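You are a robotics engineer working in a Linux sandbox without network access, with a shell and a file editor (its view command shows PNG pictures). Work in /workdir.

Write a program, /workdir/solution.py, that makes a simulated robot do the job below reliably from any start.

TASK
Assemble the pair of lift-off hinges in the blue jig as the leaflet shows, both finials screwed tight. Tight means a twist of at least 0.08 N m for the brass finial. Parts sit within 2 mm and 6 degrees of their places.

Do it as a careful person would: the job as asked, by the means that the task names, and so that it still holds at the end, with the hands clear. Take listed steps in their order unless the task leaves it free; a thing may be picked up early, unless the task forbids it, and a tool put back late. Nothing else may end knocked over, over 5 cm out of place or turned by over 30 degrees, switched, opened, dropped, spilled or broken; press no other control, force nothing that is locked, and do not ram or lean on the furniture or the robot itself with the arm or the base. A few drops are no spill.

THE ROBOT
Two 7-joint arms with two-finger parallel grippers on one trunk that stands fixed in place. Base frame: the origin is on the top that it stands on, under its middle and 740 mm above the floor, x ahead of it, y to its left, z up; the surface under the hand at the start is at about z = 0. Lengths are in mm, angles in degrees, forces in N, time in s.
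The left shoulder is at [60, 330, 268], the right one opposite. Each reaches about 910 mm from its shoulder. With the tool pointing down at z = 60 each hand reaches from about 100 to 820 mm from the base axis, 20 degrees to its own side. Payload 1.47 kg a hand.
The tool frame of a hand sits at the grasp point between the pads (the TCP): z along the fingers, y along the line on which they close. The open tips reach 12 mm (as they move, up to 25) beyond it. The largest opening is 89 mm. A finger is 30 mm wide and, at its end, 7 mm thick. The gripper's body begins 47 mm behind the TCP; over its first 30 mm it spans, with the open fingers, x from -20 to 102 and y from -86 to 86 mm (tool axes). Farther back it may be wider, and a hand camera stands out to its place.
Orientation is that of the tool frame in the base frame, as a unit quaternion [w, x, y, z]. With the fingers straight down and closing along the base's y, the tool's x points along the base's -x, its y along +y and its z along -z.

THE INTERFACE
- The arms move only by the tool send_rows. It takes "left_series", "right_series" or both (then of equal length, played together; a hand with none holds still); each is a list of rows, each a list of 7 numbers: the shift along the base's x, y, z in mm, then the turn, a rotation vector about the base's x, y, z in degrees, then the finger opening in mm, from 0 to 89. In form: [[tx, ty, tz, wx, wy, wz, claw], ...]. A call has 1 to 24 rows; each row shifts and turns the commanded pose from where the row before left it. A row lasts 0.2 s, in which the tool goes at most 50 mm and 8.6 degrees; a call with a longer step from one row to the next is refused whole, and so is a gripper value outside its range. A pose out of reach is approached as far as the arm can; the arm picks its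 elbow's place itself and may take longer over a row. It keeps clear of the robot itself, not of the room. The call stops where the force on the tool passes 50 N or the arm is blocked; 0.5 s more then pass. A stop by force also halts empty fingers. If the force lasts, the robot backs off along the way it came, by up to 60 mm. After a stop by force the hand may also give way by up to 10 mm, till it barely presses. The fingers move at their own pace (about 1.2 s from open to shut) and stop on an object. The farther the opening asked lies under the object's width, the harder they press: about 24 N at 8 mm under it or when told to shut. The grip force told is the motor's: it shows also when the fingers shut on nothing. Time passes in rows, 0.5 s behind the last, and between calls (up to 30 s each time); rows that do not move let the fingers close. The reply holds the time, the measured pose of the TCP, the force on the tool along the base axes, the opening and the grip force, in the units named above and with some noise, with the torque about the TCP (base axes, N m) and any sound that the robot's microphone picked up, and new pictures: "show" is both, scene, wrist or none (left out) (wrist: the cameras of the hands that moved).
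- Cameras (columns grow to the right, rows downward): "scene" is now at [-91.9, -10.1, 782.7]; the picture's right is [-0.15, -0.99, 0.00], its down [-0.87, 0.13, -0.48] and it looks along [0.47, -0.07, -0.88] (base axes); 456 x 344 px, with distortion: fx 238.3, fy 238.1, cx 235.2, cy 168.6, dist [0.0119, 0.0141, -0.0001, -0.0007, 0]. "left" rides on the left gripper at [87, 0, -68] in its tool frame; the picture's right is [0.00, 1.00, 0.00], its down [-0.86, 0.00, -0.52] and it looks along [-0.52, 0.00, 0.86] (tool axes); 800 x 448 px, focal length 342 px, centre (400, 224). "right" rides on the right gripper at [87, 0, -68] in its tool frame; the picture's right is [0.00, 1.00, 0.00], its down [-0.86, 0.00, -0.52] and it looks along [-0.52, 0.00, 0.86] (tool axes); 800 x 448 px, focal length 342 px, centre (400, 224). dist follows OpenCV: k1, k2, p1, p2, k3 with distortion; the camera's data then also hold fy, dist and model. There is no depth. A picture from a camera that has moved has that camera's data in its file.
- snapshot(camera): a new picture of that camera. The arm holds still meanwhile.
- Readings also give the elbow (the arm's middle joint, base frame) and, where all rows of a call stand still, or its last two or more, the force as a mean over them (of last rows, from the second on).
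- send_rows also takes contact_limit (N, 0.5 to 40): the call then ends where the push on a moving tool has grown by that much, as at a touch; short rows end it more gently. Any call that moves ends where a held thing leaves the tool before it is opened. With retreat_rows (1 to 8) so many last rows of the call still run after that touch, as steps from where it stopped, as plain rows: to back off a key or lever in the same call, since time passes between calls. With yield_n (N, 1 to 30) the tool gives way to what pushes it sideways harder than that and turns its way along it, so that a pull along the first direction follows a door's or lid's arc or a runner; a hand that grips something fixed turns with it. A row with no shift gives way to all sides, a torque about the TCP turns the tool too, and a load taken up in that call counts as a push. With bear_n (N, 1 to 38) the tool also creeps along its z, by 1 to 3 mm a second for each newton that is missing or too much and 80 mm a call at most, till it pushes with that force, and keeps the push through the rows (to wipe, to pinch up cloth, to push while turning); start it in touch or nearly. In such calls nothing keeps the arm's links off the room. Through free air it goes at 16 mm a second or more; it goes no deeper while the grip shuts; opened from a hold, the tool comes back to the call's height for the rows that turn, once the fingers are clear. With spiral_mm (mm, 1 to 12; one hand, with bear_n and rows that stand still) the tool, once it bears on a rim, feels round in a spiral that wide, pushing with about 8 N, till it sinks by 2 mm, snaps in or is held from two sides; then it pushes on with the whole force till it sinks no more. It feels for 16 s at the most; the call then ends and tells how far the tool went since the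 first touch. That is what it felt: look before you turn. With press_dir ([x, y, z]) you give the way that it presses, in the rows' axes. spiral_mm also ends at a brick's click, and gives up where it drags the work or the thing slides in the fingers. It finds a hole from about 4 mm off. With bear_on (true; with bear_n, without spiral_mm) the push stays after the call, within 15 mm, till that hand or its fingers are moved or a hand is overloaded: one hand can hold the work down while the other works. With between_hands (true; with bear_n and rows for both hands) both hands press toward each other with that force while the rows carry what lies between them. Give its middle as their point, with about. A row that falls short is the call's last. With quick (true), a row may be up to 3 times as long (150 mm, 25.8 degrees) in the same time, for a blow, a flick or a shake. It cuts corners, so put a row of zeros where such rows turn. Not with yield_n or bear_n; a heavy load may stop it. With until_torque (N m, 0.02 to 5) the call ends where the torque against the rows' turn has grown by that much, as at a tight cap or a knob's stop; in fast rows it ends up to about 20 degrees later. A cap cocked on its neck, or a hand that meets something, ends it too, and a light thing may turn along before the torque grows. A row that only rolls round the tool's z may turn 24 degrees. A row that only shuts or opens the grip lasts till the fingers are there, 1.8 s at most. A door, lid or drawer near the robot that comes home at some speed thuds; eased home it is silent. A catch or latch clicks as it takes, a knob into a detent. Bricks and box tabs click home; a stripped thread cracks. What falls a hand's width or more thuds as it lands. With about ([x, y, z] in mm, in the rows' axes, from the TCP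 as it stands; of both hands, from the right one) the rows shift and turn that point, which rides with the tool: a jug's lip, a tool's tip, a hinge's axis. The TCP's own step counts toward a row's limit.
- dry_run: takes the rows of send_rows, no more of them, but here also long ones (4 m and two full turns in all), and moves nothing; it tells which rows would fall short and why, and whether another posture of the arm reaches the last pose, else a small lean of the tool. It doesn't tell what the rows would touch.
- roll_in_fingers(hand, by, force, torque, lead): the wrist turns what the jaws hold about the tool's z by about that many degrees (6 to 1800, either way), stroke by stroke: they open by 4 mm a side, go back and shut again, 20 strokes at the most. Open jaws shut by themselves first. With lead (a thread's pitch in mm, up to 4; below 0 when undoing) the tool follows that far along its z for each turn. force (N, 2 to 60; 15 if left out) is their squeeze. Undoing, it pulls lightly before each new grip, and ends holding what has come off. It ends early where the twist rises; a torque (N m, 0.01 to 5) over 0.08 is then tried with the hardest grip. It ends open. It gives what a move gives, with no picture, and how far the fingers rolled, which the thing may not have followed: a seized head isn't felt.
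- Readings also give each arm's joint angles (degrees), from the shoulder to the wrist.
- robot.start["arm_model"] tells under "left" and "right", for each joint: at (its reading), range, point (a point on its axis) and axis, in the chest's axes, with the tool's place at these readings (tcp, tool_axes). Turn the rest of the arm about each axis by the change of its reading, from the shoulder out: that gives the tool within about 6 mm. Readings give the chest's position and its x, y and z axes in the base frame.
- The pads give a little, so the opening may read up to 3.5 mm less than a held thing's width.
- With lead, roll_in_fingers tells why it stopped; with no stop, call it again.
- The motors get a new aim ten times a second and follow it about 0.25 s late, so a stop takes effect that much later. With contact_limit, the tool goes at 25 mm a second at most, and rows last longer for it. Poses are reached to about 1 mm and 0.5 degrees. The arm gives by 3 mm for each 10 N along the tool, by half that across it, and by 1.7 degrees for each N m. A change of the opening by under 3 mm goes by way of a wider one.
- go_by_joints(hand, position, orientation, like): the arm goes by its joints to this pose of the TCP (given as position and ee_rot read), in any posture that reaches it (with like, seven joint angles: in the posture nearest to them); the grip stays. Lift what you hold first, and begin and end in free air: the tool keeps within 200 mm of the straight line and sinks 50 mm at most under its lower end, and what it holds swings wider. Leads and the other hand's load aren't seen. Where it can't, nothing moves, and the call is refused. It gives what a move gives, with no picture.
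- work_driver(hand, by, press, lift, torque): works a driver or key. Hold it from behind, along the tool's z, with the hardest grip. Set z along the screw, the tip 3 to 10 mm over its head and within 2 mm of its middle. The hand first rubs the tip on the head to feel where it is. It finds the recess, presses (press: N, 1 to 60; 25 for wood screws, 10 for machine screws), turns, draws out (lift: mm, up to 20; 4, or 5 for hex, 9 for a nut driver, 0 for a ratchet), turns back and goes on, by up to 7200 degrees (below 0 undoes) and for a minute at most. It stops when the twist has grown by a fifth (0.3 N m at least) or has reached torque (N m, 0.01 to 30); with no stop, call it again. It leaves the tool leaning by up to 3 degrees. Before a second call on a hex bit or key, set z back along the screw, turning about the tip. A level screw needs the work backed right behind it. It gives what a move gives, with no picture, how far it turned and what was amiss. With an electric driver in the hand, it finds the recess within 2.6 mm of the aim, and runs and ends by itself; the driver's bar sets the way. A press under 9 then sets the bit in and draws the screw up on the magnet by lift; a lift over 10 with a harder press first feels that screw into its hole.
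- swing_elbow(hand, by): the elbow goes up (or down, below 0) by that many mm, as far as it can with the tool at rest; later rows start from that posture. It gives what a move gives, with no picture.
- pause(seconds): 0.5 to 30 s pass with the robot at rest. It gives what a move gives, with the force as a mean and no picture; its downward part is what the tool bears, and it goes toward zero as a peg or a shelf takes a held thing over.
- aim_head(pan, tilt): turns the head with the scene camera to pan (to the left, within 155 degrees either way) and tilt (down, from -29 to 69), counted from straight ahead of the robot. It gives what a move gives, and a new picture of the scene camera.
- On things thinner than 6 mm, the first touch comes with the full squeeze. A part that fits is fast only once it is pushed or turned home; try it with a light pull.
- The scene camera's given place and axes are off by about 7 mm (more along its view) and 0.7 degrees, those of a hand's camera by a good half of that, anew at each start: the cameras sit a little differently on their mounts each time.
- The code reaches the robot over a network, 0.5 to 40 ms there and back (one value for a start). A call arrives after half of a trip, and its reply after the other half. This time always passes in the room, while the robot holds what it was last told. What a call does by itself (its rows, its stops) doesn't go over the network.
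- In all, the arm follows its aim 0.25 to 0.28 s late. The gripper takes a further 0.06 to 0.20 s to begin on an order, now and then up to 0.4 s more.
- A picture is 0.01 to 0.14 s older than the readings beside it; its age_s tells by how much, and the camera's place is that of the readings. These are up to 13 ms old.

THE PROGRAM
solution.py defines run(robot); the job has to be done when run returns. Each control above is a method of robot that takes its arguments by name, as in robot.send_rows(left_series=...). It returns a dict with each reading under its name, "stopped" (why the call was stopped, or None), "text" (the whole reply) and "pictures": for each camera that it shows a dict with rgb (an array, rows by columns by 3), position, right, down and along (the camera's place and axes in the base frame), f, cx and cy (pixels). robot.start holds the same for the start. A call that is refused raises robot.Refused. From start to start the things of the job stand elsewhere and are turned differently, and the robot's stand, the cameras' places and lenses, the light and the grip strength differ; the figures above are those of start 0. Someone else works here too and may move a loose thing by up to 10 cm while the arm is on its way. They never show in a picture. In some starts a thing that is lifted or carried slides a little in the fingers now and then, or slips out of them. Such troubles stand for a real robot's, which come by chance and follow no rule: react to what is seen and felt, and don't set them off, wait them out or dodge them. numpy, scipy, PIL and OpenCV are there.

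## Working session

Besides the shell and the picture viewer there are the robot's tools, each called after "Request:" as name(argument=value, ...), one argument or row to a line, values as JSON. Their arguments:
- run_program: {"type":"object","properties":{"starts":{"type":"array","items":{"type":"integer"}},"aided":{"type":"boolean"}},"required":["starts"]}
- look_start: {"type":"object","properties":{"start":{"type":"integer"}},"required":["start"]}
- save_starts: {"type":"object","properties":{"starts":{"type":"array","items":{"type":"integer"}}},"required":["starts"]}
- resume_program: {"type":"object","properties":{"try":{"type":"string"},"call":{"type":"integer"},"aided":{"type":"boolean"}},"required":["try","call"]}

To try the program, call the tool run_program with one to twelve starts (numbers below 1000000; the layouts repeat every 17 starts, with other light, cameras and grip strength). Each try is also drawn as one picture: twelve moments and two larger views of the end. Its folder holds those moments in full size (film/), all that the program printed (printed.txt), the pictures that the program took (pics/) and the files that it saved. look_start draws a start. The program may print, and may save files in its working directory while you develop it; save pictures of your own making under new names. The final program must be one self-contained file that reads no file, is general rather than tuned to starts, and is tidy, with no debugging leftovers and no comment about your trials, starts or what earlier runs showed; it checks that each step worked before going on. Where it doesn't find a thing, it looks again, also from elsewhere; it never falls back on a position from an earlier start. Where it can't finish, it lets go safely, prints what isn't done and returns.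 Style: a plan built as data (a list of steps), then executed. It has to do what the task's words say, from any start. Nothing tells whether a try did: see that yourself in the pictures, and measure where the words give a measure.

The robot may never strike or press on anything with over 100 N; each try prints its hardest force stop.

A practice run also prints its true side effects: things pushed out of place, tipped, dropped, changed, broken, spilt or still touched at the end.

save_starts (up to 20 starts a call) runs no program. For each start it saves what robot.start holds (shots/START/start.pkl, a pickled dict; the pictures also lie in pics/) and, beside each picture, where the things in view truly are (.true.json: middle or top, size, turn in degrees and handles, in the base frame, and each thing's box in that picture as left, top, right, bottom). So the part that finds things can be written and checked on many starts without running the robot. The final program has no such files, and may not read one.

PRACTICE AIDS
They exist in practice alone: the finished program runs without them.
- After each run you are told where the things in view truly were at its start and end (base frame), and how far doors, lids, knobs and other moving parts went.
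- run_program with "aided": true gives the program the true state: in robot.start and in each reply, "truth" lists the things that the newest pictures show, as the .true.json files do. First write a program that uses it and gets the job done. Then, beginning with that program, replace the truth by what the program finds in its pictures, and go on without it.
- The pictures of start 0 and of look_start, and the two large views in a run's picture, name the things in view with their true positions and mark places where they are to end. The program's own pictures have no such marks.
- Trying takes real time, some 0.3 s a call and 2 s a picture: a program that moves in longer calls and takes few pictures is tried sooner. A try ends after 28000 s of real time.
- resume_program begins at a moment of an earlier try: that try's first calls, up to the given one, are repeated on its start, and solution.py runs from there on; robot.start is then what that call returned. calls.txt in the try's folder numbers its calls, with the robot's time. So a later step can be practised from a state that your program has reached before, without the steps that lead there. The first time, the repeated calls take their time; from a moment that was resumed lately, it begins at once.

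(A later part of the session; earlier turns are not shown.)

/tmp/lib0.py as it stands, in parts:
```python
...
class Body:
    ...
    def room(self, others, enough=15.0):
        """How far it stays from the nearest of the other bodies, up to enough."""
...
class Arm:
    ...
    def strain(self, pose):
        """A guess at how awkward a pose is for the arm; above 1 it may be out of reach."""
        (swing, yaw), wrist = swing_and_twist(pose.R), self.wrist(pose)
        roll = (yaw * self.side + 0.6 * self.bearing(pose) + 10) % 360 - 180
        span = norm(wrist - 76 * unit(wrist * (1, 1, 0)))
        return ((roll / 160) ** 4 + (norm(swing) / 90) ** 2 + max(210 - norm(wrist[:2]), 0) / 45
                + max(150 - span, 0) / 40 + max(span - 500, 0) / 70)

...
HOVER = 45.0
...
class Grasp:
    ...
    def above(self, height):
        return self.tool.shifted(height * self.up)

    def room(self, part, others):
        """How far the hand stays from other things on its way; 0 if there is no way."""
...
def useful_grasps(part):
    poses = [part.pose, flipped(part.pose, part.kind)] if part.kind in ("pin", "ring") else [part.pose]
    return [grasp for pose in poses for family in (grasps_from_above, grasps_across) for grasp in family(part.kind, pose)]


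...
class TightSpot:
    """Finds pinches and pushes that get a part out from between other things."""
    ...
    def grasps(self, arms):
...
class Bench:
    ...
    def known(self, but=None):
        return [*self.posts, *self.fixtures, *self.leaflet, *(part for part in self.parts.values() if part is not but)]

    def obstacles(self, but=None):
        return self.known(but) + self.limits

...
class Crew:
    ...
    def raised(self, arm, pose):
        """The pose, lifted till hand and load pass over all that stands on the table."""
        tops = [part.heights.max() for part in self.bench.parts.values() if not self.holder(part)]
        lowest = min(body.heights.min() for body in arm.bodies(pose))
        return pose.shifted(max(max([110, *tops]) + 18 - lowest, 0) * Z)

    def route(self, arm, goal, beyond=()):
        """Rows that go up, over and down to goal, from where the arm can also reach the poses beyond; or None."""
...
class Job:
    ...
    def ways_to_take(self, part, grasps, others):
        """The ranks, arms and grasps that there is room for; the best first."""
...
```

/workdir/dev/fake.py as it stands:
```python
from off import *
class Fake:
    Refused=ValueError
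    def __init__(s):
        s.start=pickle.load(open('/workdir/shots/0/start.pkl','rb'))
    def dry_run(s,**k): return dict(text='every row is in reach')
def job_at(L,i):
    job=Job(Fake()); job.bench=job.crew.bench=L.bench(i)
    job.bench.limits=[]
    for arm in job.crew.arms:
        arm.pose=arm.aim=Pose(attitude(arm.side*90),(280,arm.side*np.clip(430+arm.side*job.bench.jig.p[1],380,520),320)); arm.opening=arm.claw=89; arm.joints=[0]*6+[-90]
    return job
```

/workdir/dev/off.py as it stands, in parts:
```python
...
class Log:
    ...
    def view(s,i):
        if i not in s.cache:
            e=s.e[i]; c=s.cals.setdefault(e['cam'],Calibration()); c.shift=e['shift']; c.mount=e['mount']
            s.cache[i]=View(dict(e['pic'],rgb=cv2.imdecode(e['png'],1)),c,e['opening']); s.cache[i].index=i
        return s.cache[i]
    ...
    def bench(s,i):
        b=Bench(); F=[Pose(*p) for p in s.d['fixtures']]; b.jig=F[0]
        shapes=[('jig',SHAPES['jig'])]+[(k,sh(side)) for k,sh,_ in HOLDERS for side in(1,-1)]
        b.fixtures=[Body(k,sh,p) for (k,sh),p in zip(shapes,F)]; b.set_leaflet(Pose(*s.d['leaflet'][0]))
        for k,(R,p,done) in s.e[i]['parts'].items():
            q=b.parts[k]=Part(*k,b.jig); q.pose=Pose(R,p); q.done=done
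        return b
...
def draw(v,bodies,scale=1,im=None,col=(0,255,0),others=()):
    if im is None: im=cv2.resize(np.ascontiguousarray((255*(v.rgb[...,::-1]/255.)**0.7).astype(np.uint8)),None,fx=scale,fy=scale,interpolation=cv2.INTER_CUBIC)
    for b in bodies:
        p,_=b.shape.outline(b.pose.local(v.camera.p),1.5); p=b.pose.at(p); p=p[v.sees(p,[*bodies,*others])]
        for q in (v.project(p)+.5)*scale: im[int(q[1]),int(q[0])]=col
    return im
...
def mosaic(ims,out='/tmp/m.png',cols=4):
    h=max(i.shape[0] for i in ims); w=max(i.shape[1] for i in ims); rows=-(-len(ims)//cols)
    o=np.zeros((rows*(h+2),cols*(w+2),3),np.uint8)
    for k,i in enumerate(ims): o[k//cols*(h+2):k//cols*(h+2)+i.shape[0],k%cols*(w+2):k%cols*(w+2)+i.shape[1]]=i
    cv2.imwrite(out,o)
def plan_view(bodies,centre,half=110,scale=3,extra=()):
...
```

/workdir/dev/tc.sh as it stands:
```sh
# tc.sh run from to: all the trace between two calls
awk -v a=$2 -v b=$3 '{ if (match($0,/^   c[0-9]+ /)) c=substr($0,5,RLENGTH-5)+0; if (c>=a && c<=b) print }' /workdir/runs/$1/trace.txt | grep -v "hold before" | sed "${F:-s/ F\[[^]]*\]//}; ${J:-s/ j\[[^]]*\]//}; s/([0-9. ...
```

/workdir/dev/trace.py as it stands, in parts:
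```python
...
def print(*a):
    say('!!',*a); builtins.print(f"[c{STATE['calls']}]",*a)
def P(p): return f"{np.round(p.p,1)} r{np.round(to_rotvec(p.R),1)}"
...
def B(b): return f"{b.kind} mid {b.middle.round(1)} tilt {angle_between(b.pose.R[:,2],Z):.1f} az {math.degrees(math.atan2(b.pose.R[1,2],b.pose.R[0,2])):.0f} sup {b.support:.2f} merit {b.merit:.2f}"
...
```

View /tmp/m.png

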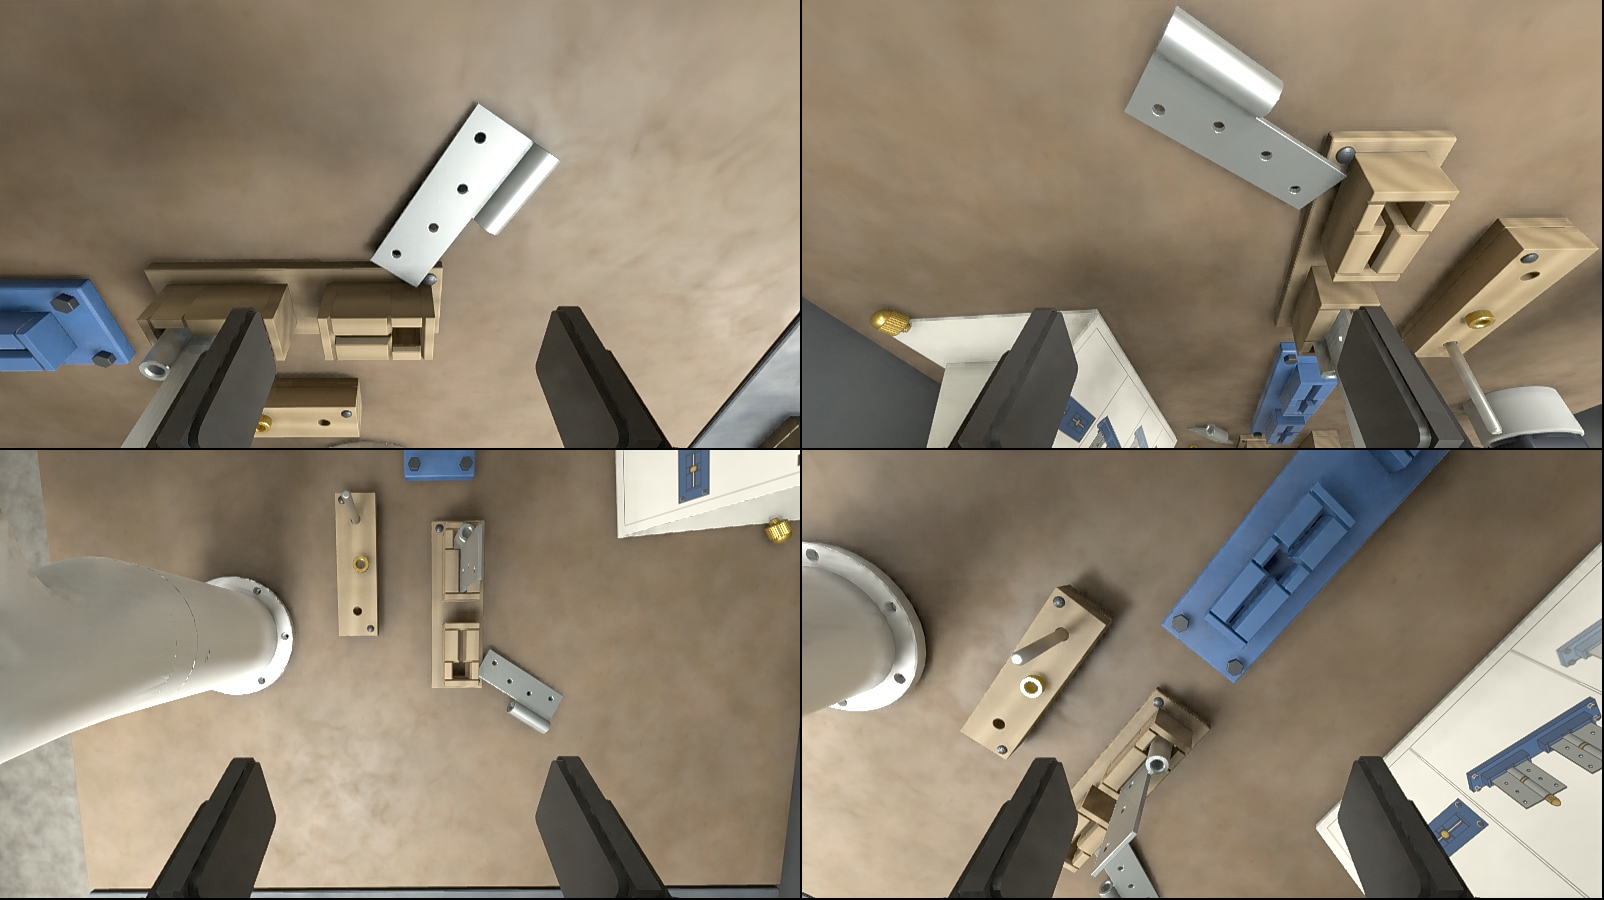

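```bash
cd /workdir && grep "  jig \|leaflet" runs/028_start40/trace.txt runs/028_start41/trace.txt | cut -c1-220; F='s/xx//' sh dev/tc.sh 028_start40 78 150 | grep -v "view [0-9]*$" | cut -c1-150
```

```text
runs/028_start40/trace.txt:  jig [ 330.1 -116.1    0. ] r[ 0.  0. -0.] [0.55, 0.5, 0.46, 0.62, 0.55] [ 0.56  0.97  2.88 -0.26  0.31  0.12] [ 2.59  4.64  3.86 -0.05  0.23 -0.21] (2.7s)
runs/028_start40/trace.txt:  leaflet [475.6 -10.8  13.7] r[ 4.  29.4 -2.7] (1.4s)
runs/028_start41/trace.txt:  jig [330.   79.8   0. ] r[0. 0. 0.] [0.82, 0.78, 0.77, 0.84, 0.81] [-0.96  0.97 -8.98  0.06  0.22  0.05] [-1.96 -2.68  8.29  0.31  0.2   0.4 ] (2.9s)
runs/028_start41/trace.txt:  leaflet [435.2 163.2   5.9] r[-2.3 29.4  8.3] (1.6s)
c78 r n16 p[ 276.4 -518.4 319.7] y90 l0 e[-3.6 1.6 -0.3] F[0, -0.1, -0.2] w88.9 
c80 l n1 p[279.6 380.2 319.3] y90 l0 e[-0.4 0.2 -0.7] F[-0.1, 0.7, -0.4] w24.6 
c81 l n10 p[349.3 127.5 150.7] y90 l0 e[-0.7 0.7 0.6] F[-0.9, -0.2, -0.5] w24.6 
approach left use 0 cost 0.0 open 24 stroke None room 8.0 
judge [17] frame leaf mid [349.8 118.7 58.7] tilt 0.3 az 72 sup 0.73 merit 0.66 moved [-0.1 0.1 0. ]
c83 l n6 p[349.8 126.4 123.4] y90 l0 e[-0. -0.5 0.3] F[0.5, -0.2, -0.3] w24.6 7 
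c84 l n3 p[349.9 126.7 111.3] y90 l0 e[ 0.1 -0.2 0.2] F[-0.5, -0.5, 0.4] w24.6 7 
c85 l n5 p[349.6 127. 104.6] y90 l0 e[-0.2 0.1 -0.5] F[0.7, -0.2, -0.5] w24.6 6 
clasp left use 0 cost 0.00 hold [29. 0. 96.5] r[ 0. 180. 0.]
c86 l n1 p[349.6 127. 104.5] y90 l0 e[-0.2 0.1 -0.6] F[0.3, 0.5, 0.4] w2.9 
hold after [28.6 0. 95.9] r[ -0. 179.9 -0.1] [18] sup 0.69 mid [349.5 119. 58.7] tilt 0.3 | true [350, 119, 58] yaw 90.0 tilt 0 
c88 l n7 p[349.7 126.8 140.3] y90 l0 e[-0.1 -0.1 0.2] F[0.4, 0.4, -2.4] w2.9 20 
- carry_to_station
c90 l n9 p[330.2 -21.5 154.4] y90 l0 e[ 0.2 -0.2 0.5] F[-0.6, -0.5, -1.6] w2.9 
drift frame leaf 19 18 0.26
hold after [28.7 0.1 95.9] r[ -0. 179.9 -0.1] [19] sup 0.77 mid [330.1 -29.6 108.6] tilt 0.3 | true [330, -30, 108] yaw 90.0 tilt 0 
hinge aside [0. 0. 0.] 
c92 l n3 p[330.4 -21.3 141.5] y90 l0 e[ 0.3 -0.1 0.6] F[-0.2, -0.3, -2.1] w2.9 7 
c93 l n3 p[330.1 -21. 130.9] y90 l0 e[0. 0.2 0. ] F[0.5, 0.4, -2] w2.9 7 
c94 l n1 p[330.1 -20.9 126.7] y90 l0 e[ 0. 0.3 -0.2] F[0.1, 0.4, -1.1] w2.9 7 
c95 l n6 p[330.8 -22. 124.3] y90 l0 e[ 0.7 -0.8 8.4] F[-0.2, -0.1, -0.1] w2.9 10 TOUCH 
short 18.4 off [ 0.7 -0.8 18.4] 
c96 l n8 p[329.7 -21.2 159.7] y90 l0 e[-1.1 0.8 0.4] F[-0.7, -0.9, -1.9] w2.9 20 
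!! seat: the left frame leaf does not enter
- carry_to_station
c98 l n5 p[329.7 -20.3 152.3] y90 l0 e[-0.4 0.9 -1.6] F[-0.2, -0.1, -1.3] w2.9 
- side view
c101 r n16 p[ 405.1 -143.8 229.7] y175 l60 e[-4.3 1.7 -0.4] F[0.1, -0.8, 0.2] w88.9 
c104 r n16 p[ 276.2 -517.4 320.2] y90 l0 e[-3.8 2.6 0.2] F[0.4, -0.4, 0.6] w88.9 
side view 21 from [ 178. -129. 106.] 
c105 l n1 p[329.8 -20.3 152.8] y90 l0 e[-0.3 0.9 -1.1] F[-0.1, 0.5, -1.9] w2.9 
hold after [26.8 0.5 96.9] r[ 0.8 178.8 -0.7] [22, 21] sup 0.68 mid [329.8 -27.1 106.3] tilt 1.3 | true [330, -27, 106] yaw 90.0 tilt 2 
hinge aside [0. 0. 0.] 
c107 l n3 p[329.2 -20.5 140.5] y90 l1 e[-0.4 0.5 -0.9] F[-0.9, -0.2, -1] w2.9 7 
c108 l n2 p[329. -20.4 130.6] y90 l1 e[-0.6 0.6 -0.8] F[0.5, 0.5, -1.4] w2.9 7 
c109 l n1 p[329.9 -20.7 127.9] y90 l1 e[0.3 0.3 0.5] F[0.1, 0.6, -1.6] w2.9 7 
c110 l n6 p[330. -21.6 124.1] y89 l1 e[ 0.4 -0.6 7.7] F[-0.6, -0.8, -0.7] w2.9 10 TOUCH 
short 17.7 off [ 0. -0.3 17.7] 
c111 l n7 p[329.8 -20.7 159.1] y89 l2 e[-0.2 0.9 0. ] F[-0.1, -0.8, -1.8] w2.9 20 
!! seat: the left frame leaf does not enter
- carry_to_station
c113 l n5 p[329.7 -21.3 154.8] y90 l2 e[-0.3 0. 0.4] F[0.4, 0.1, -1.3] w2.9 
- side view
c116 r n16 p[ 407.2 -143.2 232.1] y175 l60 e[-2.4 3.7 -0.1] F[0.3, 0.7, -0.2] w88.9 
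c119 r n16 p[ 276.4 -517.7 320.3] y90 l0 e[-3.6 2.3 0.3] F[-0.1, 0.2, 0] w88.9 
side view 24 from [ 180. -128. 106.] 
c120 l n1 p[329.2 -21.1 154.4] y90 l2 e[-0.8 0.2 0. ] F[0, -0.2, -1.6] w2.9 
hold after [25.6 0.5 97.3] r[ 0.8 178.3 -0.8] [25, 24] sup 0.69 mid [329.4 -28.4 107.9] tilt 0.1 | true [330, -29, 108] yaw 90.0 tilt 1 
hinge aside [0. 0. 0.] 
c122 l n3 p[329.7 -22.3 140.7] y90 l2 e[-0.3 0.4 -0.8] F[0.4, -0.5, -1.6] w2.9 7 
c123 l n2 p[329.9 -22.7 131.2] y89 l2 e[-0.1 -0. -0.3] F[-0.6, 0.7, -0.9] w2.9 7 
c124 l n1 p[330. -22.2 127.5] y90 l2 e[-0. 0.5 0. ] F[0.4, 0, -0.8] w2.9 7 
c125 l n6 p[329.5 -23.6 117.7] y89 l2 e[-0.5 -0.9 1.2] F[-1.3, -3.4, -1.2] w2.9 10 
c126 l n4 p[329. -23.6 108.1] y89 l3 e[-1. -1.9 2.1] F[-0.6, -3.8, 0] w2.9 10 
short 1.6 off [-1. -1.9 1.6] 
c127 l n1 p[330. -21.1 107. ] y89 l2 e[0. 0.6 1. ] F[-0.5, 0, 0.2] w16.8 
c128 l n5 p[329.8 -21.5 171.5] y89 l2 e[-0.2 0.2 0.5] F[-0.9, -1.1, 0.2] w16.8 
hinge aside [0. 0. 0.] 
judge [26] frame leaf mid [329.2 -29.2 57.7] tilt 0.1 az -0 sup 0.55 merit 0.50 moved [-0.9 -0.1 -2.3]
=== seat ['right frame leaf'] c129 real 380
- take
c130 l n1 p[329.7 -21.5 171.1] y89 l2 e[-0.3 0.2 0.1] F[1.1, -0.6, -0.6] w88.9 
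c132 l n13 p[279.2 381.3 320.4] y90 l0 e[-0.8 1.3 0.4] F[0.2, -0.3, 0] w88.9 
c134 r n1 p[ 277. -516.9 320. ] y90 l0 e[-3. 3.1 0. ] F[-1, 0.1, 0.2] w24.1 
c135 r n8 p[ 347.1 -365.4 151.6] y90 l1 e[-3.4 2.1 0.9] F[0.2, -0.3, -0.6] w24.1 
approach right use 0 cost 0.0 open 24 stroke None room 8.0 
judge [27] frame leaf mid [ 349.9 -358.9 59.3] tilt 0.5 az -47 sup 0.71 merit 0.51 moved [-0.1 0.4 0. ]
c137 r n6 p[ 345.8 -364. 123.6] y90 l1 e[-4.3 3.1 -0.1] F[0.2, 0.3, -0.4] w24.1 7 
c138 r n3 p[ 349.4 -367.3 112.1] y90 l1 e[-0.7 -0.2 0.4] F[0.4, 0.1, -0.3] w24.1 7 
c139 r n5 p[ 349.5 -367.2 105.6] y90 l1 e[-0.5 -0.1 -0.1] F[-0.6, -0.3, -0.3] w24.1 6 
clasp right use 0 cost 0.00 hold [29. -0. 96.5] r[ 0. 180. 0.]
c140 r n1 p[ 349. -366.7 105.5] y90 l0 e[-1. 0.4 -0.2] F[2.2, -0.1, 0.3] w3.0 
hold after [28.2 0.4 96.3] r[ -0.1 179.9 -0.2] [28] sup 0.53 mid [ 349.4 -359.1 59.3] tilt 0.4 | true [350, -359, 58] yaw -90.0 tilt 0 
c142 r n7 p[ 349.4 -365.7 141.1] y90 l0 e[-0.6 1.4 0.4] F[0.3, 0.2, -2.2] w3.0 20 
- carry_to_station
c144 r n9 p[ 328.7 -209.9 155.9] y90 l0 e[-1.2 0.5 1.6] F[-0.4, 0.5, -0.3] w3.0 
drift frame leaf 29 28 0.32
hold after [28.4 0.3 96.3] r[ -0.2 179.9 -0. ] [29] sup 0.74 mid [ 329. -202.3 109.6] tilt 0.1 | true [329, -203, 108] yaw -90.0 tilt 0 
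hinge aside [0. 0. 0.] 
c146 r n3 p[ 328.2 -210.1 142.4] y90 l0 e[-1.6 0.5 1.1] F[0.2, -0.2, -1.4] w3.0 7 
c147 r n3 p[ 330.4 -210.3 131.2] y90 l0 e[ 0.6 0.3 -0.1] F[0.4, 0.4, -1.2] w3.0 7 
c148 r n1 p[ 330.3 -210.5 127.1] y90 l0 e[ 0.5 0.1 -0.2] F[-1.1, 0.5, -0.5] w3.0 7 
c149 r n6 p[ 330.4 -210.9 123.8] y90 l0 e[ 0.6 -0.3 7.5] F[-0.5, 0.4, -1.2] w3.0 10 TOUCH 
short 17.5 off [ 0.6 -0.3 17.5] 
c150 r n8 p[ 330.4 -210.9 159.2] y90 l0 e[0. 0. 0.4] F[-0.1, 0.4, -2] w3.0 20 
!! seat: the right frame leaf does not enter
- carry_to_station
```

```bash
cd /workdir && grep -H "  jig " runs/02*/trace.txt | sed 's/runs.//; s/.trace.txt: *jig//; s/  */ /g' | cut -c1-170; cat runs/028_start41/printed.txt | head -0; sh dev/tc.sh 028_start41 42 104 | grep -v "view [0-9]*$" | cut -c1-150 | tail -52
```

```text
021_start0 [329.8 -70.6 0. ] r[0. 0. 0.] [0.84, 0.73, 0.72, 0.8, 0.76] [-1.55 -1.61 2.57 -0.61 0.07 0.31] [ 2.08 0.32 0.54 -0.12 -0.03 -0.14] (2.8s)
021_start1 [279.9 -20.4 -0. ] r[-0. 0. -0.] [0.82, 0.76, 0.74, 0.81, 0.84] [-0.75 -0.18 2.67 0.36 0.42 0.19] [-3.44 -0.72 -7.58 -0.2 0.21 0.14] (2.7s)
021_start2 [330.3 -70.1 0. ] r[ 0. -0. -0.1] [0.86, 0.81, 0.77, 0.82, 0.84] [-1.77 2.51 0.43 -0.55 -0.03 -0.2 ] [-5.35 -5.96 -4.9 -0.17 -0.35 -0.4 ] (2.8s)
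021_start3 [280. -70.1 0. ] r[ 0. 0. -0.] [0.79, 0.76, 0.75, 0.78, 0.78] [ 1.44 -1.7 3.52 -0.3 0.19 0.06] [ 2.81 -2.76 1.07 0.53 0.2 0.32] (2.7s)
022_start0 [329.8 -70.5 0. ] r[-0. 0. -0.] [0.86, 0.75, 0.73, 0.81, 0.76] [-1.73 -1.37 2.72 -0.55 0.11 0.32] [ 1.91 0.04 0.46 -0.16 -0. -0.1 ] (2.6s)
022_start3 [280.1 -70.1 0. ] r[0. 0. 0.] [0.78, 0.77, 0.75, 0.79, 0.79] [ 1.98 -1.9 3.48 -0.34 0.1 0.05] [ 2.85 -2.98 0.84 0.5 0.2 0.3 ] (2.6s)
022_start4 [329.8 79.9 0. ] r[ 0. -0. -0.] [0.82, 0.75, 0.76, 0.86, 0.85] [ 1.32 2.21 -0.74 -0.26 -0.22 -0.06] [ 0.21 2.07 1.68 -0.41 0.27 -0.12] (2.6s)
022_start5 [329.9 -70.3 0. ] r[-0. 0. -0.] [0.82, 0.73, 0.76, 0.8, 0.78] [-0.02 0.94 -7.71 0.05 0.05 -0.36] [-1.55 -1.71 -2.05 0.18 -0.17 0.31] (2.8s)
022_start6 [ 329.7 -120.3 0. ] r[ 0. -0. -0.1] [0.78, 0.78, 0.73, 0.89, 0.81] [ 0.54 1.05 4.68 -0.01 -0.03 -0.34] [-2.23 0.88 -2.78 -0.18 -0.26 0.33] (2.5s)
022_start9 [330.1 -19.9 0. ] r[ 0. -0. -0.] [0.78, 0.75, 0.73, 0.87, 0.78] [-1.96 -0.2 0.64 0.12 0.12 -0.1 ] [-1.47 4.78 0.45 0.02 0.23 -0.18] (2.6s)
023_start0 [329.9 -70.6 0. ] r[ 0. 0. -0.] [0.85, 0.75, 0.75, 0.82, 0.76] [-1.98 -1.02 2.68 -0.48 0.14 0.35] [ 1.87 0.07 0.49 -0.16 0.02 -0.13] (2.5s)
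023_start3 [280.1 -70.1 0. ] r[ 0. 0. -0.] [0.78, 0.77, 0.75, 0.8, 0.79] [ 1.63 -1.54 3.48 -0.28 0.17 0.04] [ 3. -2.6 0.85 0.56 0.18 0.31] (2.6s)
023_start5 [329.9 -70.4 -0. ] r[-0. 0. -0.] [0.8, 0.74, 0.75, 0.79, 0.77] [ 0.2 1.35 -7.67 0.11 -0.01 -0.4 ] [-2.4 -1.79 -1.82 0.17 0.02 0.38] (2.6s)
023_start9 [330.1 -19.9 -0. ] r[ 0. -0. -0.] [0.78, 0.72, 0.73, 0.86, 0.78] [-1.84 -0.04 0.93 0.14 0.1 -0.1 ] [-1.61 5.06 0.37 0.05 0.23 -0.18] (2.6s)
024_start0 [329.9 -70.5 0. ] r[0. 0. 0.] [0.85, 0.76, 0.72, 0.8, 0.77] [-1.87 -0.89 2.91 -0.46 0.15 0.34] [ 1.62 -0.01 0.36 -0.18 0.05 -0.09] (2.6s)
024_start10 [279.9 29.7 0. ] r[ 0. 0. -0.] [0.84, 0.75, 0.75, 0.82, 0.79] [-0.93 2.88 3.21 -0.07 0.06 0.17] [-0.44 -1.3 -0.24 0.33 -0.13 -0.16] (2.8s)
024_start13 [329.8 -20.5 0. ] r[ 0. -0. 0.] [0.75, 0.74, 0.72, 0.81, 0.72] [-2.93 0.29 3.86 0.12 -0.1 -0.61] [-2.77 0.25 -1.2 0.44 0.03 -0.23] (2.7s)
024_start2 [330. -70.3 -0. ] r[-0. 0. -0.] [0.87, 0.79, 0.78, 0.82, 0.83] [-0.89 2.81 0.18 -0.54 -0.2 -0.11] [-5.06 -5.79 -4.62 -0.17 -0.37 -0.41] (2.7s)
027_start0 [329.8 -70.5 -0. ] r[ 0. 0. -0.] [0.85, 0.75, 0.73, 0.82, 0.76] [-1.99 -1. 2.73 -0.48 0.13 0.35] [ 1.92 -0.15 0.48 -0.2 0. -0.1 ] (2.8s)
027_start10 [279.9 29.7 0. ] r[ 0. 0. -0.1] [0.85, 0.75, 0.75, 0.82, 0.76] [-0.94 2.37 3.28 -0.17 0.06 0.18] [ 0.11 -1. 0.04 0.4 -0.2 -0.18] (2.7s)
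027_start13 [329.9 -20.6 0. ] r[-0. -0. 0.1] [0.8, 0.77, 0.77, 0.83, 0.8] [-3.01 0.67 4.03 0.18 -0.02 -0.71] [-2.56 -0.54 -1.23 0.34 0.05 -0.26] (2.7s)
027_start2 [330.1 -70.2 -0. ] r[ 0. -0. -0.] [0.88, 0.81, 0.8, 0.84, 0.86] [-1.37 2.69 0.13 -0.55 -0.12 -0.12] [-4.93 -5.85 -4.84 -0.15 -0.39 -0.44] (2.7s)
028_start35 [279.7 -20.3 0. ] r[ 0. 0. -0.] [0.79, 0.74, 0.75, 0.8, 0.83] [-1.33 -0.04 -4.4 -0.18 0.39 -0.12] [-0.87 -4.88 1.26 -0.22 -0.34 0.4 ] (2.8s)
028_start37 [279.8 -70.5 0. ] r[ 0. 0. -0.] [0.73, 0.75, 0.65, 0.81, 0.79] [ 2.43 -1.36 -7.91 0.41 0.04 -0.16] [-1.14 -1.33 -4.92 -0.43 -0.51 0.33] (2.7s)
028_start38 [329.9 79.8 -0. ] r[ 0. 0. -0.] [0.84, 0.74, 0.8, 0.82, 0.82] [-5.02 -0.08 -2.75 -0.04 0.11 0.41] [-1.22 -1.73 -3.49 0.23 -0.18 -0.23] (2.8s)
028_start39 [330.3 -70.3 -0. ] r[ 0. -0. -0.] [0.89, 0.78, 0.82, 0.87, 0.88] [ 1.63 3.36 -6.04 0.24 0.1 0.12] [ 1.56 2.95 1.12 -0.02 -0.04 0.01] (2.9s)
028_start40 [ 330.1 -116.1 0. ] r[ 0. 0. -0.] [0.55, 0.5, 0.46, 0.62, 0.55] [ 0.56 0.97 2.88 -0.26 0.31 0.12] [ 2.59 4.64 3.86 -0.05 0.23 -0.21] (2.7s)
028_start41 [330. 79.8 0. ] r[0. 0. 0.] [0.82, 0.78, 0.77, 0.84, 0.81] [-0.96 0.97 -8.98 0.06 0.22 0.05] [-1.96 -2.68 8.29 0.31 0.2 0.4 ] (2.9s)
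028_start42 [330.1 -70. -0. ] r[ 0. -0. -0.] [0.84, 0.79, 0.78, 0.89, 0.82] [ 2.66 -0.64 0.64 -0.19 -0.05 0.03] [ 1.19 5.33 -2.3 0.14 0.24 0.13] (2.7s)
028_start43 [330. -20.1 0. ] r[ 0. -0. -0.] [0.8, 0.76, 0.76, 0.87, 0.82] [-0.26 -3.24 7.46 0.2 0.17 0.18] [ 2.7 1.19 -3.66 0.07 -0.04 0.13] (2.8s)
028_start45 [ 329.5 -170.1 0. ] r[ 0. -0. 0.] [0.78, 0.76, 0.73, 0.78, 0.8] [ 1.63 1.68 3.57 0.09 0.15 -0.09] [-1.96 2.85 -7.9 -0.12 0.14 0.39] (2.9s)
028_start46 [280.1 29.7 0. ] r[ 0. -0. -0.] [0.75, 0.71, 0.7, 0.79, 0.77] [ 2.24 2.58 13.3 -0.01 0.46 -0.01] [-3.29 -1.89 4.55 -0.04 -0.18 0.63] (2.5s)
028_start48 [279.9 -70.5 0. ] r[ 0. -0. -0.] [0.82, 0.8, 0.73, 0.87, 0.89] [-3.36 1.09 0.6 -0.44 -0.24 0.18] [ 0.02 0.92 1.03 -0.24 0.43 0.19] (2.8s)
028_start50 [330.2 -19.9 0. ] r[ 0. -0. -0.] [0.88, 0.76, 0.8, 0.87, 0.85] [-0.39 -0.93 -5.15 -0.17 0.53 -0.1 ] [ 0.64 0.97 2.49 0.24 -0.07 0.36] (2.6s)
c51 l n19 p[389.8 144. 76. ] y188 l54 e[1.8 1.2 1. ] w0.0 
approach left use 4 cost 4.7 open 0 stroke [ 0. 18. 0.] room 6.9 
judge [13] door leaf mid [396.1 211. 10.2] tilt 88.2 az 115 sup 0.79 merit 0.77 moved [-0.2 -0.5 -0. ]
c53 l n6 p[388.7 143.2 47.8] y188 l54 e[ 1.2 0.8 -0.2] w0.0 7 
c54 l n3 p[387.6 141. 35.1] y188 l54 e[ 0.1 -1.4 -0.9] w0.0 7 
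c55 l n4 p[387.6 141.5 30.2] y188 l54 e[ 0.1 -0.9 0.2] w0.0 6 
c56 l n6 p[387.4 161.2 30.2] y188 l54 e[-0.1 0.8 0.2] w0.0 12 
c57 l n1 p[387.2 157.1 30.1] y188 l54 e[-0.3 0.7 0.1] w0.0 
c58 l n7 p[387.1 155.6 64.8] y188 l54 e[-0.4 -0.8 -0.2] w0.0 20 
- find left door leaf
c59 l n4 p[388. 155.7 155.8] y188 l54 e[ 0.5 -0.7 0.7] w0.0 
c60 l n1 p[388. 155.6 155.8] y188 l54 e[ 0.5 -0.8 0.7] w88.5 
c62 l n10 p[373.9 231.8 100.2] y180 l0 e[-1. 2. 0.2] w88.5 
c65 l n16 p[396.7 226.5 102.3] y90 l15 e[ 0.7 -2.4 2.3] w88.5 
c68 l n12 p[396.3 228.7 101.1] y30 l15 e[ 1.1 -0.7 1.1] w88.5 
judge [16, 15, 14] door leaf mid [394.7 229.6 9.3] tilt 88.5 az 117 sup 0.18 merit 0.16 moved [-1.3 -0.3 -1.1]
spot [393. 227. 18.] [16, 15, 14] door leaf mid [395.1 223.9 5.8] tilt 89.9 az 113 sup 0.73 merit 0.72
recognise True door leaf mid [395.1 223.9 5.8] tilt 89.9 az 113 | true [395, 224, 5] yaw -157.0 tilt 90 
- take
c71 l n1 p[396.2 228.9 100.9] y30 l15 e[ 1. -0.5 0.9] w0.0 
c72 l n14 p[376.3 249.1 80.1] y102 l21 e[ 0.6 0.8 -1.5] w0.0 
approach left use 4 cost 9.6 open 0 stroke [10.96 -0.96 0. ] room 8.0 
judge [17] door leaf mid [394.8 224. 5.8] tilt 89.9 az 113 sup 0.77 merit 0.76 moved [-0.3 0.1 0. ]
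c74 l n6 p[375.6 247.9 54.1] y102 l21 e[ 0.2 -0.4 -0.5] w0.0 7 
c75 l n3 p[376.5 249. 42.8] y102 l21 e[1.1 0.7 0.2] w0.0 7 
c76 l n5 p[376.2 249. 35.6] y102 l21 e[ 0.8 0.7 -1. ] w0.0 6 
c77 l n4 p[387.7 247.3 37.4] y102 l21 e[ 1.3 -0.1 0.8] w0.0 12 
c78 l n1 p[383.8 247.8 37.3] y102 l21 e[1.4 0.1 0.7] w0.0 
c79 l n7 p[382.7 247.5 72.3] y102 l21 e[ 0.3 -0.2 0.7] w0.0 20 
- find left door leaf
c80 l n4 p[382.2 245. 155.8] y102 l21 e[-0.2 -2.7 0.9] w0.0 
c81 l n1 p[382.3 244.9 155.6] y102 l21 e[-0.1 -2.8 0.7] w88.6 
c83 l n9 p[405.1 219. 100.3] y60 l15 e[-0.1 -0.6 0.3] w88.6 
c86 l n23 p[361.3 197.7 100.2] y210 l20 e[-2.8 -0.4 0.2] w88.6 
c89 l n12 p[406. 278. 167.4] y270 l15 e[-1.1 1.1 2.4] w88.6 
judge [18, 19, 20] door leaf mid [405.4 225.9 7.5] tilt 89.8 az 111 sup 0.28 merit 0.27 moved [-1.7 3. 1. ]
spot [394. 230. 19.] [18, 19, 20] door leaf mid [398.3 223.4 6.1] tilt 89.9 az 110 sup 0.75 merit 0.74
recognise True door leaf mid [398.3 223.4 6.1] tilt 89.9 az 110 | true [398, 224, 5] yaw -160.0 tilt 90 
- take
!! make_room: no arm finds a way there
c93 l n25 p[279.4 510.1 319.7] y90 l0 e[-0.6 0.3 -0.3] w88.6 
unwind left from [279. 510. 320.] [63.2, -85.9, -38.8, 127.9, -49.3, 124.8, -63.6]
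unwound c94 t187.9 [-7.1, -42.4, -21.8, 134.6, -14.8, 85.8, -112.3] None 
- find left door leaf
c96 l n12 p[386.1 241.4 97.8] y120 l0 e[-2.5 1.2 -2.2] w88.6 
c99 l n19 p[388.4 207.8 99.2] y240 l0 e[-0.2 1.1 -0.8] w88.6 
c103 l n31 p[395.6 219.5 99.7] y30 l14 e[ 1. -1.8 -0.3] w88.6 
judge [21, 23, 22] door leaf mid [398.4 223.6 5.6] tilt 90.1 az 110 sup 0.68 merit 0.66 moved [ 0.1 0.2 -0.5]
spot [396. 228. 19.] [22, 21, 23] door leaf mid [398.4 223.6 5.7] tilt 90.1 az 110 sup 0.68 merit 0.67
recognise True door leaf mid [398.4 223.6 5.6] tilt 90.1 az 110 | true [398, 224, 5] yaw -160.0 tilt 90 
- take
!! make_room: no arm finds a way there
```

```bash
cd /workdir/dev && cat > h3.py <<'E'
from fake import *
L=Log('028_start41')
mosaic([draw(L.view(i),L.bench(i).leaflet) for i in (13,16,18,23)],cols=2)
job=job_at(L,24); part=job.bench.parts['door leaf',1]
cv2.imwrite('/tmp/p.png',plan_view(job.bench.known(),part.middle,140,2))
E
python3 h3.py
```

```text
(no output)
```

View /tmp/m.png

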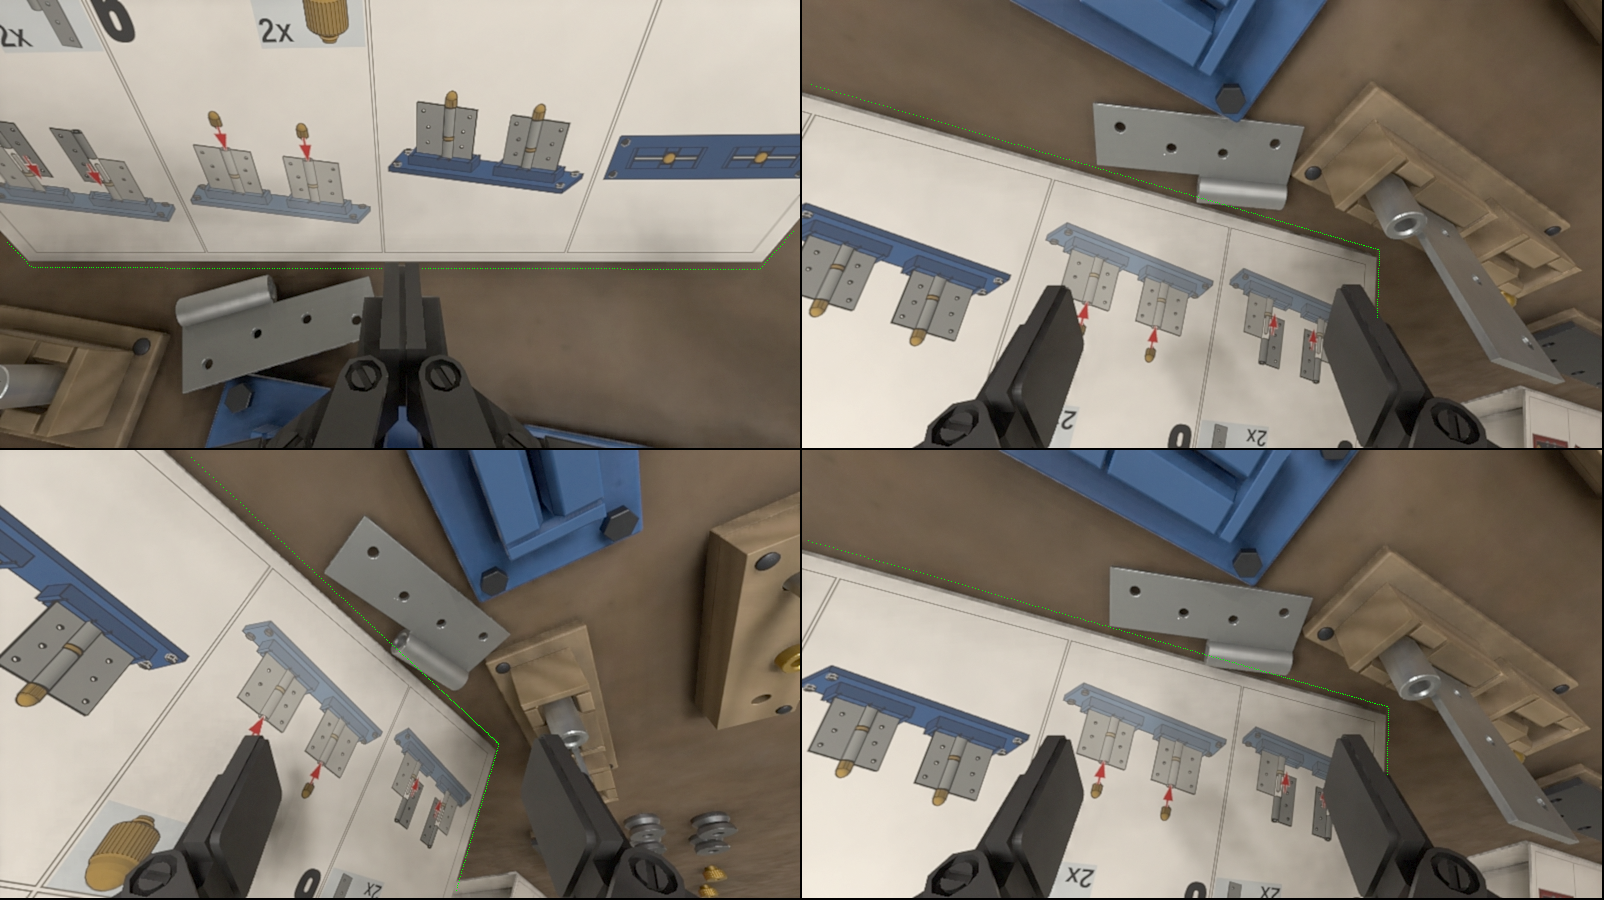

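```bash
cd /workdir/dev && cat > h3.py <<'E'
from fake import *
import sys
L=Log('028_start41'); i=int(sys.argv[1])
job=job_at(L,i); part=job.bench.parts['door leaf',1]; print(i,L.e[i]['call'],B(part))
others=job.bench.obstacles(part)
t=time.time(); T=TightSpot(part,others); print(len(T.slides),[(round(c,1),s.round()[:2]) for c,s in sorted(T.slides,key=lambda s:s[0])[:5]])
G=T.grasps(job.crew.arms); print(len(G),time.time()-t)
for g in G[:24]: print(g.use,round(g.cost,1),'w',g.width,'open',round(g.opening),P(g.tool),'room',round(g.room(part,others),1), g.stroke)
ways=job.ways_to_take(part,G+useful_grasps(part),others)
for r,arm,g in ways[:6]:
    arm.claw=g.opening
    e=job.crew.raised(arm,g.above(HOVER))
    print(round(r,1),arm.name,g.use,P(g.tool),'strain',round(arm.strain(g.tool),2),'room end',job.crew.room(arm,e), job.crew.route(arm,g.above(HOVER),[g.tool]) is not None)
cv2.imwrite(f'/tmp/p{i}.png',plan_view(job.bench.known()[3:8]+job.bench.known()[9:],part.middle,140,2))
E
export OMP_NUM_THREADS=1 OPENBLAS_NUM_THREADS=1; python3 h3.py 13 > /tmp/o1 & sleep 2; python3 h3.py 110 > /tmp/o2; wait; cat /tmp/o1 /tmp/o2 | cut -c1-170
```

```text
13 52 door leaf mid [396.3 211.5  10.2] tilt 88.2 az 115 sup 0.00 merit 0.00
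47 [(np.float64(3.2), array([4., 5.])), (np.float64(3.2), array([5., 5.])), (np.float64(3.2), array([ 2., 14.])), (np.float64(3.2), array([5., 4.])), (np.float64(3.2), ar
13 25.123281002044678
4 6.9 w 0 open 0 [371.3 166.8  35. ] r[-152.4   53.3  -52.7] room 1.9 [ 3.76 10.34  0.  ]
4 8.1 w 0 open 0 [382.6 149.6  34.8] r[-133.3  -95.8  -60.1] room 5.9 [4.65 9.97 0.  ]
4 7.7 w 0 open 0 [364. 201.  39.] r[-82.  121.6  -3.2] room 0 [10.83  1.91  0.  ]
4 9.4 w 0 open 0 [383.8 167.9  39. ] r[-71.4 132.5  -1.8] room 8.0 [7.07 8.43 0.  ]
4 5.2 w 0 open 0 [384.4 146.   32. ] r[155.6 -20.5  81.9] room 3.1 [ 2.18 24.9   0.  ]
4 8.2 w 0 open 0 [360.4 196.9  39.5] r[ 102.6 -135.3   52.7] room 0 [9.01 6.31 0.  ]
4 6.9 w 0 open 0 [362.5 186.2  34.8] r[-128.8  118.    -7. ] room 1.5 [10.34  3.76  0.  ]
4 7.1 w 0 open 0 [374.4 161.   36.1] r[-105.1  120.   -47.2] room 3.2 [ 4.66 17.39  0.  ]
4 8.4 w 0 open 0 [371.2 166.5  32.6] r[ -98.8 -125.   -47.4] room 3.5 [10.63  2.85  0.  ]
4 6.3 w 0 open 0 [371.5 263.7  36.7] r[-145.5  -12.3  -70.4] room 0 [ 15.73 -43.23   0.  ]
4 4.9 w 0 open 0 [392.8 149.2  35.2] r[-27.7 140.   -9.9] room 7.4 [ 0. 25.  0.]
4 6.6 w 0 open 0 [374.  159.   34.4] r[-104.4  -89.9  -62.1] room 3.1 [ 4.66 17.39  0.  ]
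4 8.1 w 0 open 0 [342.2 247.3  35.1] r[-136.6  115.2    1.4] room 2.8 [11.  0.  0.]
16.6 left 4 [392.8 149.2  35.2] r[-27.7 140.   -9.9] strain 0.5 room end 15.0 True
17.6 right 4 [392.8 149.2  35.2] r[-27.7 140.   -9.9] strain 0.96 room end 15.0 True
18.1 left 4 [384.4 146.   32. ] r[155.6 -20.5  81.9] strain 0.77 room end 15.0 True
18.3 right 4 [384.4 146.   32. ] r[155.6 -20.5  81.9] strain 0.41 room end 15.0 True
19.3 right 4 [374.  159.   34.4] r[-104.4  -89.9  -62.1] strain 0.39 room end 15.0 True
19.5 left 4 [374.4 161.   36.1] r[-105.1  120.   -47.2] strain 0.42 room end 15.0 True
110 482 door leaf mid [398.4 223.4   6.4] tilt 89.9 az 110 sup 0.00 merit 0.00
0 []
0 11.22661018371582
```

```bash
cd /workdir && export W=140; F='s/xx//' sh dev/tc.sh 028_start38 226 246 | grep -v "view [0-9]*$"; echo ----; F='s/xx//' sh dev/tc.sh 028_start43 49 58 | grep -v "view [0-9]*$"; echo ...; F='s/xx//' sh dev/tc.sh 028_start43 74 83 | grep -v "view [0-9]*$"
```

```text
c226 l n1 p[279.3 509.1 319.6] y90 l0 e[-0.7 -0.7 -0.4] F[0.6, 0.1, -0.7] w32.8 
c227 l n11 p[241.2 337.2 96.7] y150 l12 e[-0.1 1.2 -1.6] F[-0.7, 0.6, -0.6] w32.8 
approach left use 0 cost 0.3 open 33 stroke None room 5.6 
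judge [40] ring mid [242.8 335.5 27.6] tilt 0.0 az 179 sup 0.68 merit 0.64 moved [ 0.6 -0. -0. ]
c229 l n6 p[242.6 336.7 70.5] y150 l12 e[ 0.7 0.7 -0.8] F[0.4, 0, -0.2] w32.8 7 
c230 l n3 p[242.2 336.7 59.6] y150 l12 e[0.3 0.7 0.3] F[-0.1, 0.4, 0] w32.8 7 
c231 l n5 p[242.6 335.7 54.7] y150 l12 e[ 0.7 -0.3 1.4] F[0.1, 0.9, 0.6] w32.8 6 
clasp left use 0 cost 0.30 hold [ 6.9 0. 27.8] r[ -0. -168. -0.]
c232 l n1 p[243.3 335.5 55.9] y150 l12 e[ 1.4 -0.5 2.6] F[0, -0.2, 4.5] w0.1 
c233 l n1 p[243.2 335.4 56. ] y150 l12 e[ 1.3 -0.6 2.7] F[0.3, 0.1, 0.4] w33.0 
!! seat: the fingers did not shut on the left ring as they should
- find left ring
c234 l n5 p[242. 336. 157.4] y150 l12 e[0.1 0. 2.2] F[0.1, -0.2, -0.4] w33.0 
c235 l n1 p[242.5 336.1 157.2] y151 l12 e[0.6 0.1 2. ] F[0.2, 0.8, 0.6] w88.6 
c237 l n7 p[230.1 336.1 100.6] y180 l15 e[-0.4 0.6 0.6] F[-0.8, 0, 0.4] w88.6 
c240 l n12 p[236. 346.2 99.8] y120 l15 e[-0.6 0.1 -0.2] F[0.6, 0.5, 0.6] w88.6 
c243 l n20 p[237.2 324.5 98.9] y240 l15 e[ 0.6 -0.3 -1.1] F[0.1, -0.1, 0] w88.6 
judge [43, 42, 41] ring mid [241.1 335.8 26.3] tilt 0.0 az 94 sup 0.83 merit 0.79 moved [-1.7 0.4 -1.3]
spot [241. 336. 26.] [43, 42, 41] ring mid [241. 335.8 26.2] tilt 179.3 az -68 sup 0.83 merit 0.79
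recognise True ring mid [241.1 335.8 26.3] tilt 0.0 az 94 | true [241, 336, 27] yaw -180.0 tilt 0 
- take
c246 l n1 p[237.3 324.6 99.1] y240 l15 e[ 0.7 -0.2 -0.9] F[0, 0.5, 0.6] w33.2 
----
c49 l n1 p[278.8 394.6 318.8] y90 l0 e[-1.2 0.6 -1.2] F[-0.6, 0.3, 0.1] w44.0 
c50 l n12 p[265.2 108.9 75.3] y113 l2 e[-0.8 0.3 -0.9] F[-0.2, 1, -0.2] w44.0 
approach left use 1 cost 0.5 open 44 stroke None room 2.1 
judge [13] door leaf mid [268.7 82. 9.7] tilt 87.5 az -67 sup 0.77 merit 0.76 moved [-0. 0.4 0. ]
c52 l n6 p[265.8 109.7 47.3] y113 l2 e[-0.1 0.6 -1.9] F[0.3, 0.8, -0.4] w44.0 7 
c53 l n3 p[265.1 108.4 37.6] y113 l2 e[-0.8 -0.7 0.4] F[-0.2, 0.1, 0.6] w44.0 7 
c54 l n5 p[265.8 108.4 33.5] y113 l2 e[-0.1 -0.7 2.3] F[0.4, -0.5, 1.2] w44.0 6 TOUCH 
c55 l n1 p[266. 108.5 34.4] y113 l2 e[0.2 0.1 0.2] F[0.1, -0.2, 0.2] w44.0 
clasp left use 1 cost 0.48 hold [-25.1 24. 23.8] r[-66.3 71.1 -66.1]
c56 l n1 p[266. 108.5 34.3] y113 l2 e[0.2 0.1 0.1] F[-0.2, 0.4, -0.1] w0.0 
c57 l n1 p[266. 108.5 34.2] y113 l2 e[0.2 0.1 0. ] F[0.3, 0.1, -0.5] w43.5 
!! make_room: the fingers did not shut on the left door leaf as they should
- find left door leaf
c58 l n5 p[264.4 108.9 153. ] y113 l2 e[-1.4 0.5 0.9] F[-0.4, 0.8, -0.2] w43.5 
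...
c74 r n1 p[ 280.2 -448.6 318.9] y90 l0 e[ 0.2 1.5 -1.1] F[-0.9, -0.7, 0.2] w43.1 
c75 r n15 p[383. -32.2 78. ] y46 l11 e[-0. 4.1 -1.1] F[-0.2, 0.1, -0.4] w43.1 
approach right use 1 cost 1.8 open 44 stroke None room 2.5 
judge [17] door leaf mid [393.1 -58.3 9.7] tilt 94.4 az -46 sup 0.82 merit 0.68 moved [0. 0.3 0. ]
c77 r n6 p[383.4 -34.7 50.8] y46 l11 e[ 0.4 1.4 -1.3] F[0.5, 0.2, -1.3] w43.1 7 
c78 r n3 p[383.5 -35.7 41.7] y46 l11 e[0.5 0.4 1.6] F[-0.2, 0, -0.1] w43.1 7 
c79 r n8 p[383. -34.3 36.1] y46 l11 e[0. 1.8 6. ] F[0.5, 0.1, 0] w43.1 6 TOUCH 
c80 r n1 p[382.9 -35.5 37.3] y46 l10 e[-0.1 -1.2 0.5] F[0.5, 0.2, 0.7] w43.1 
clasp right use 1 cost 1.83 hold [ 29.8 -23.5 12.9] r[-52.3 -61.7 69.1]
c81 r n1 p[383.1 -35.1 37. ] y45 l11 e[ 0.1 -0.8 0.2] F[-0.2, 1, -0.1] w0.0 
c82 r n1 p[383.1 -35.1 36.9] y45 l11 e[ 0.1 -0.8 0.1] F[-0.2, 0.7, 0.7] w43.9 
!! make_room: the fingers did not shut on the right door leaf as they should
- find right door leaf
c83 r n5 p[382. -35.2 154.1] y45 l11 e[-1. -0.9 0.1] F[0, 0.7, 0.2] w43.9 
```

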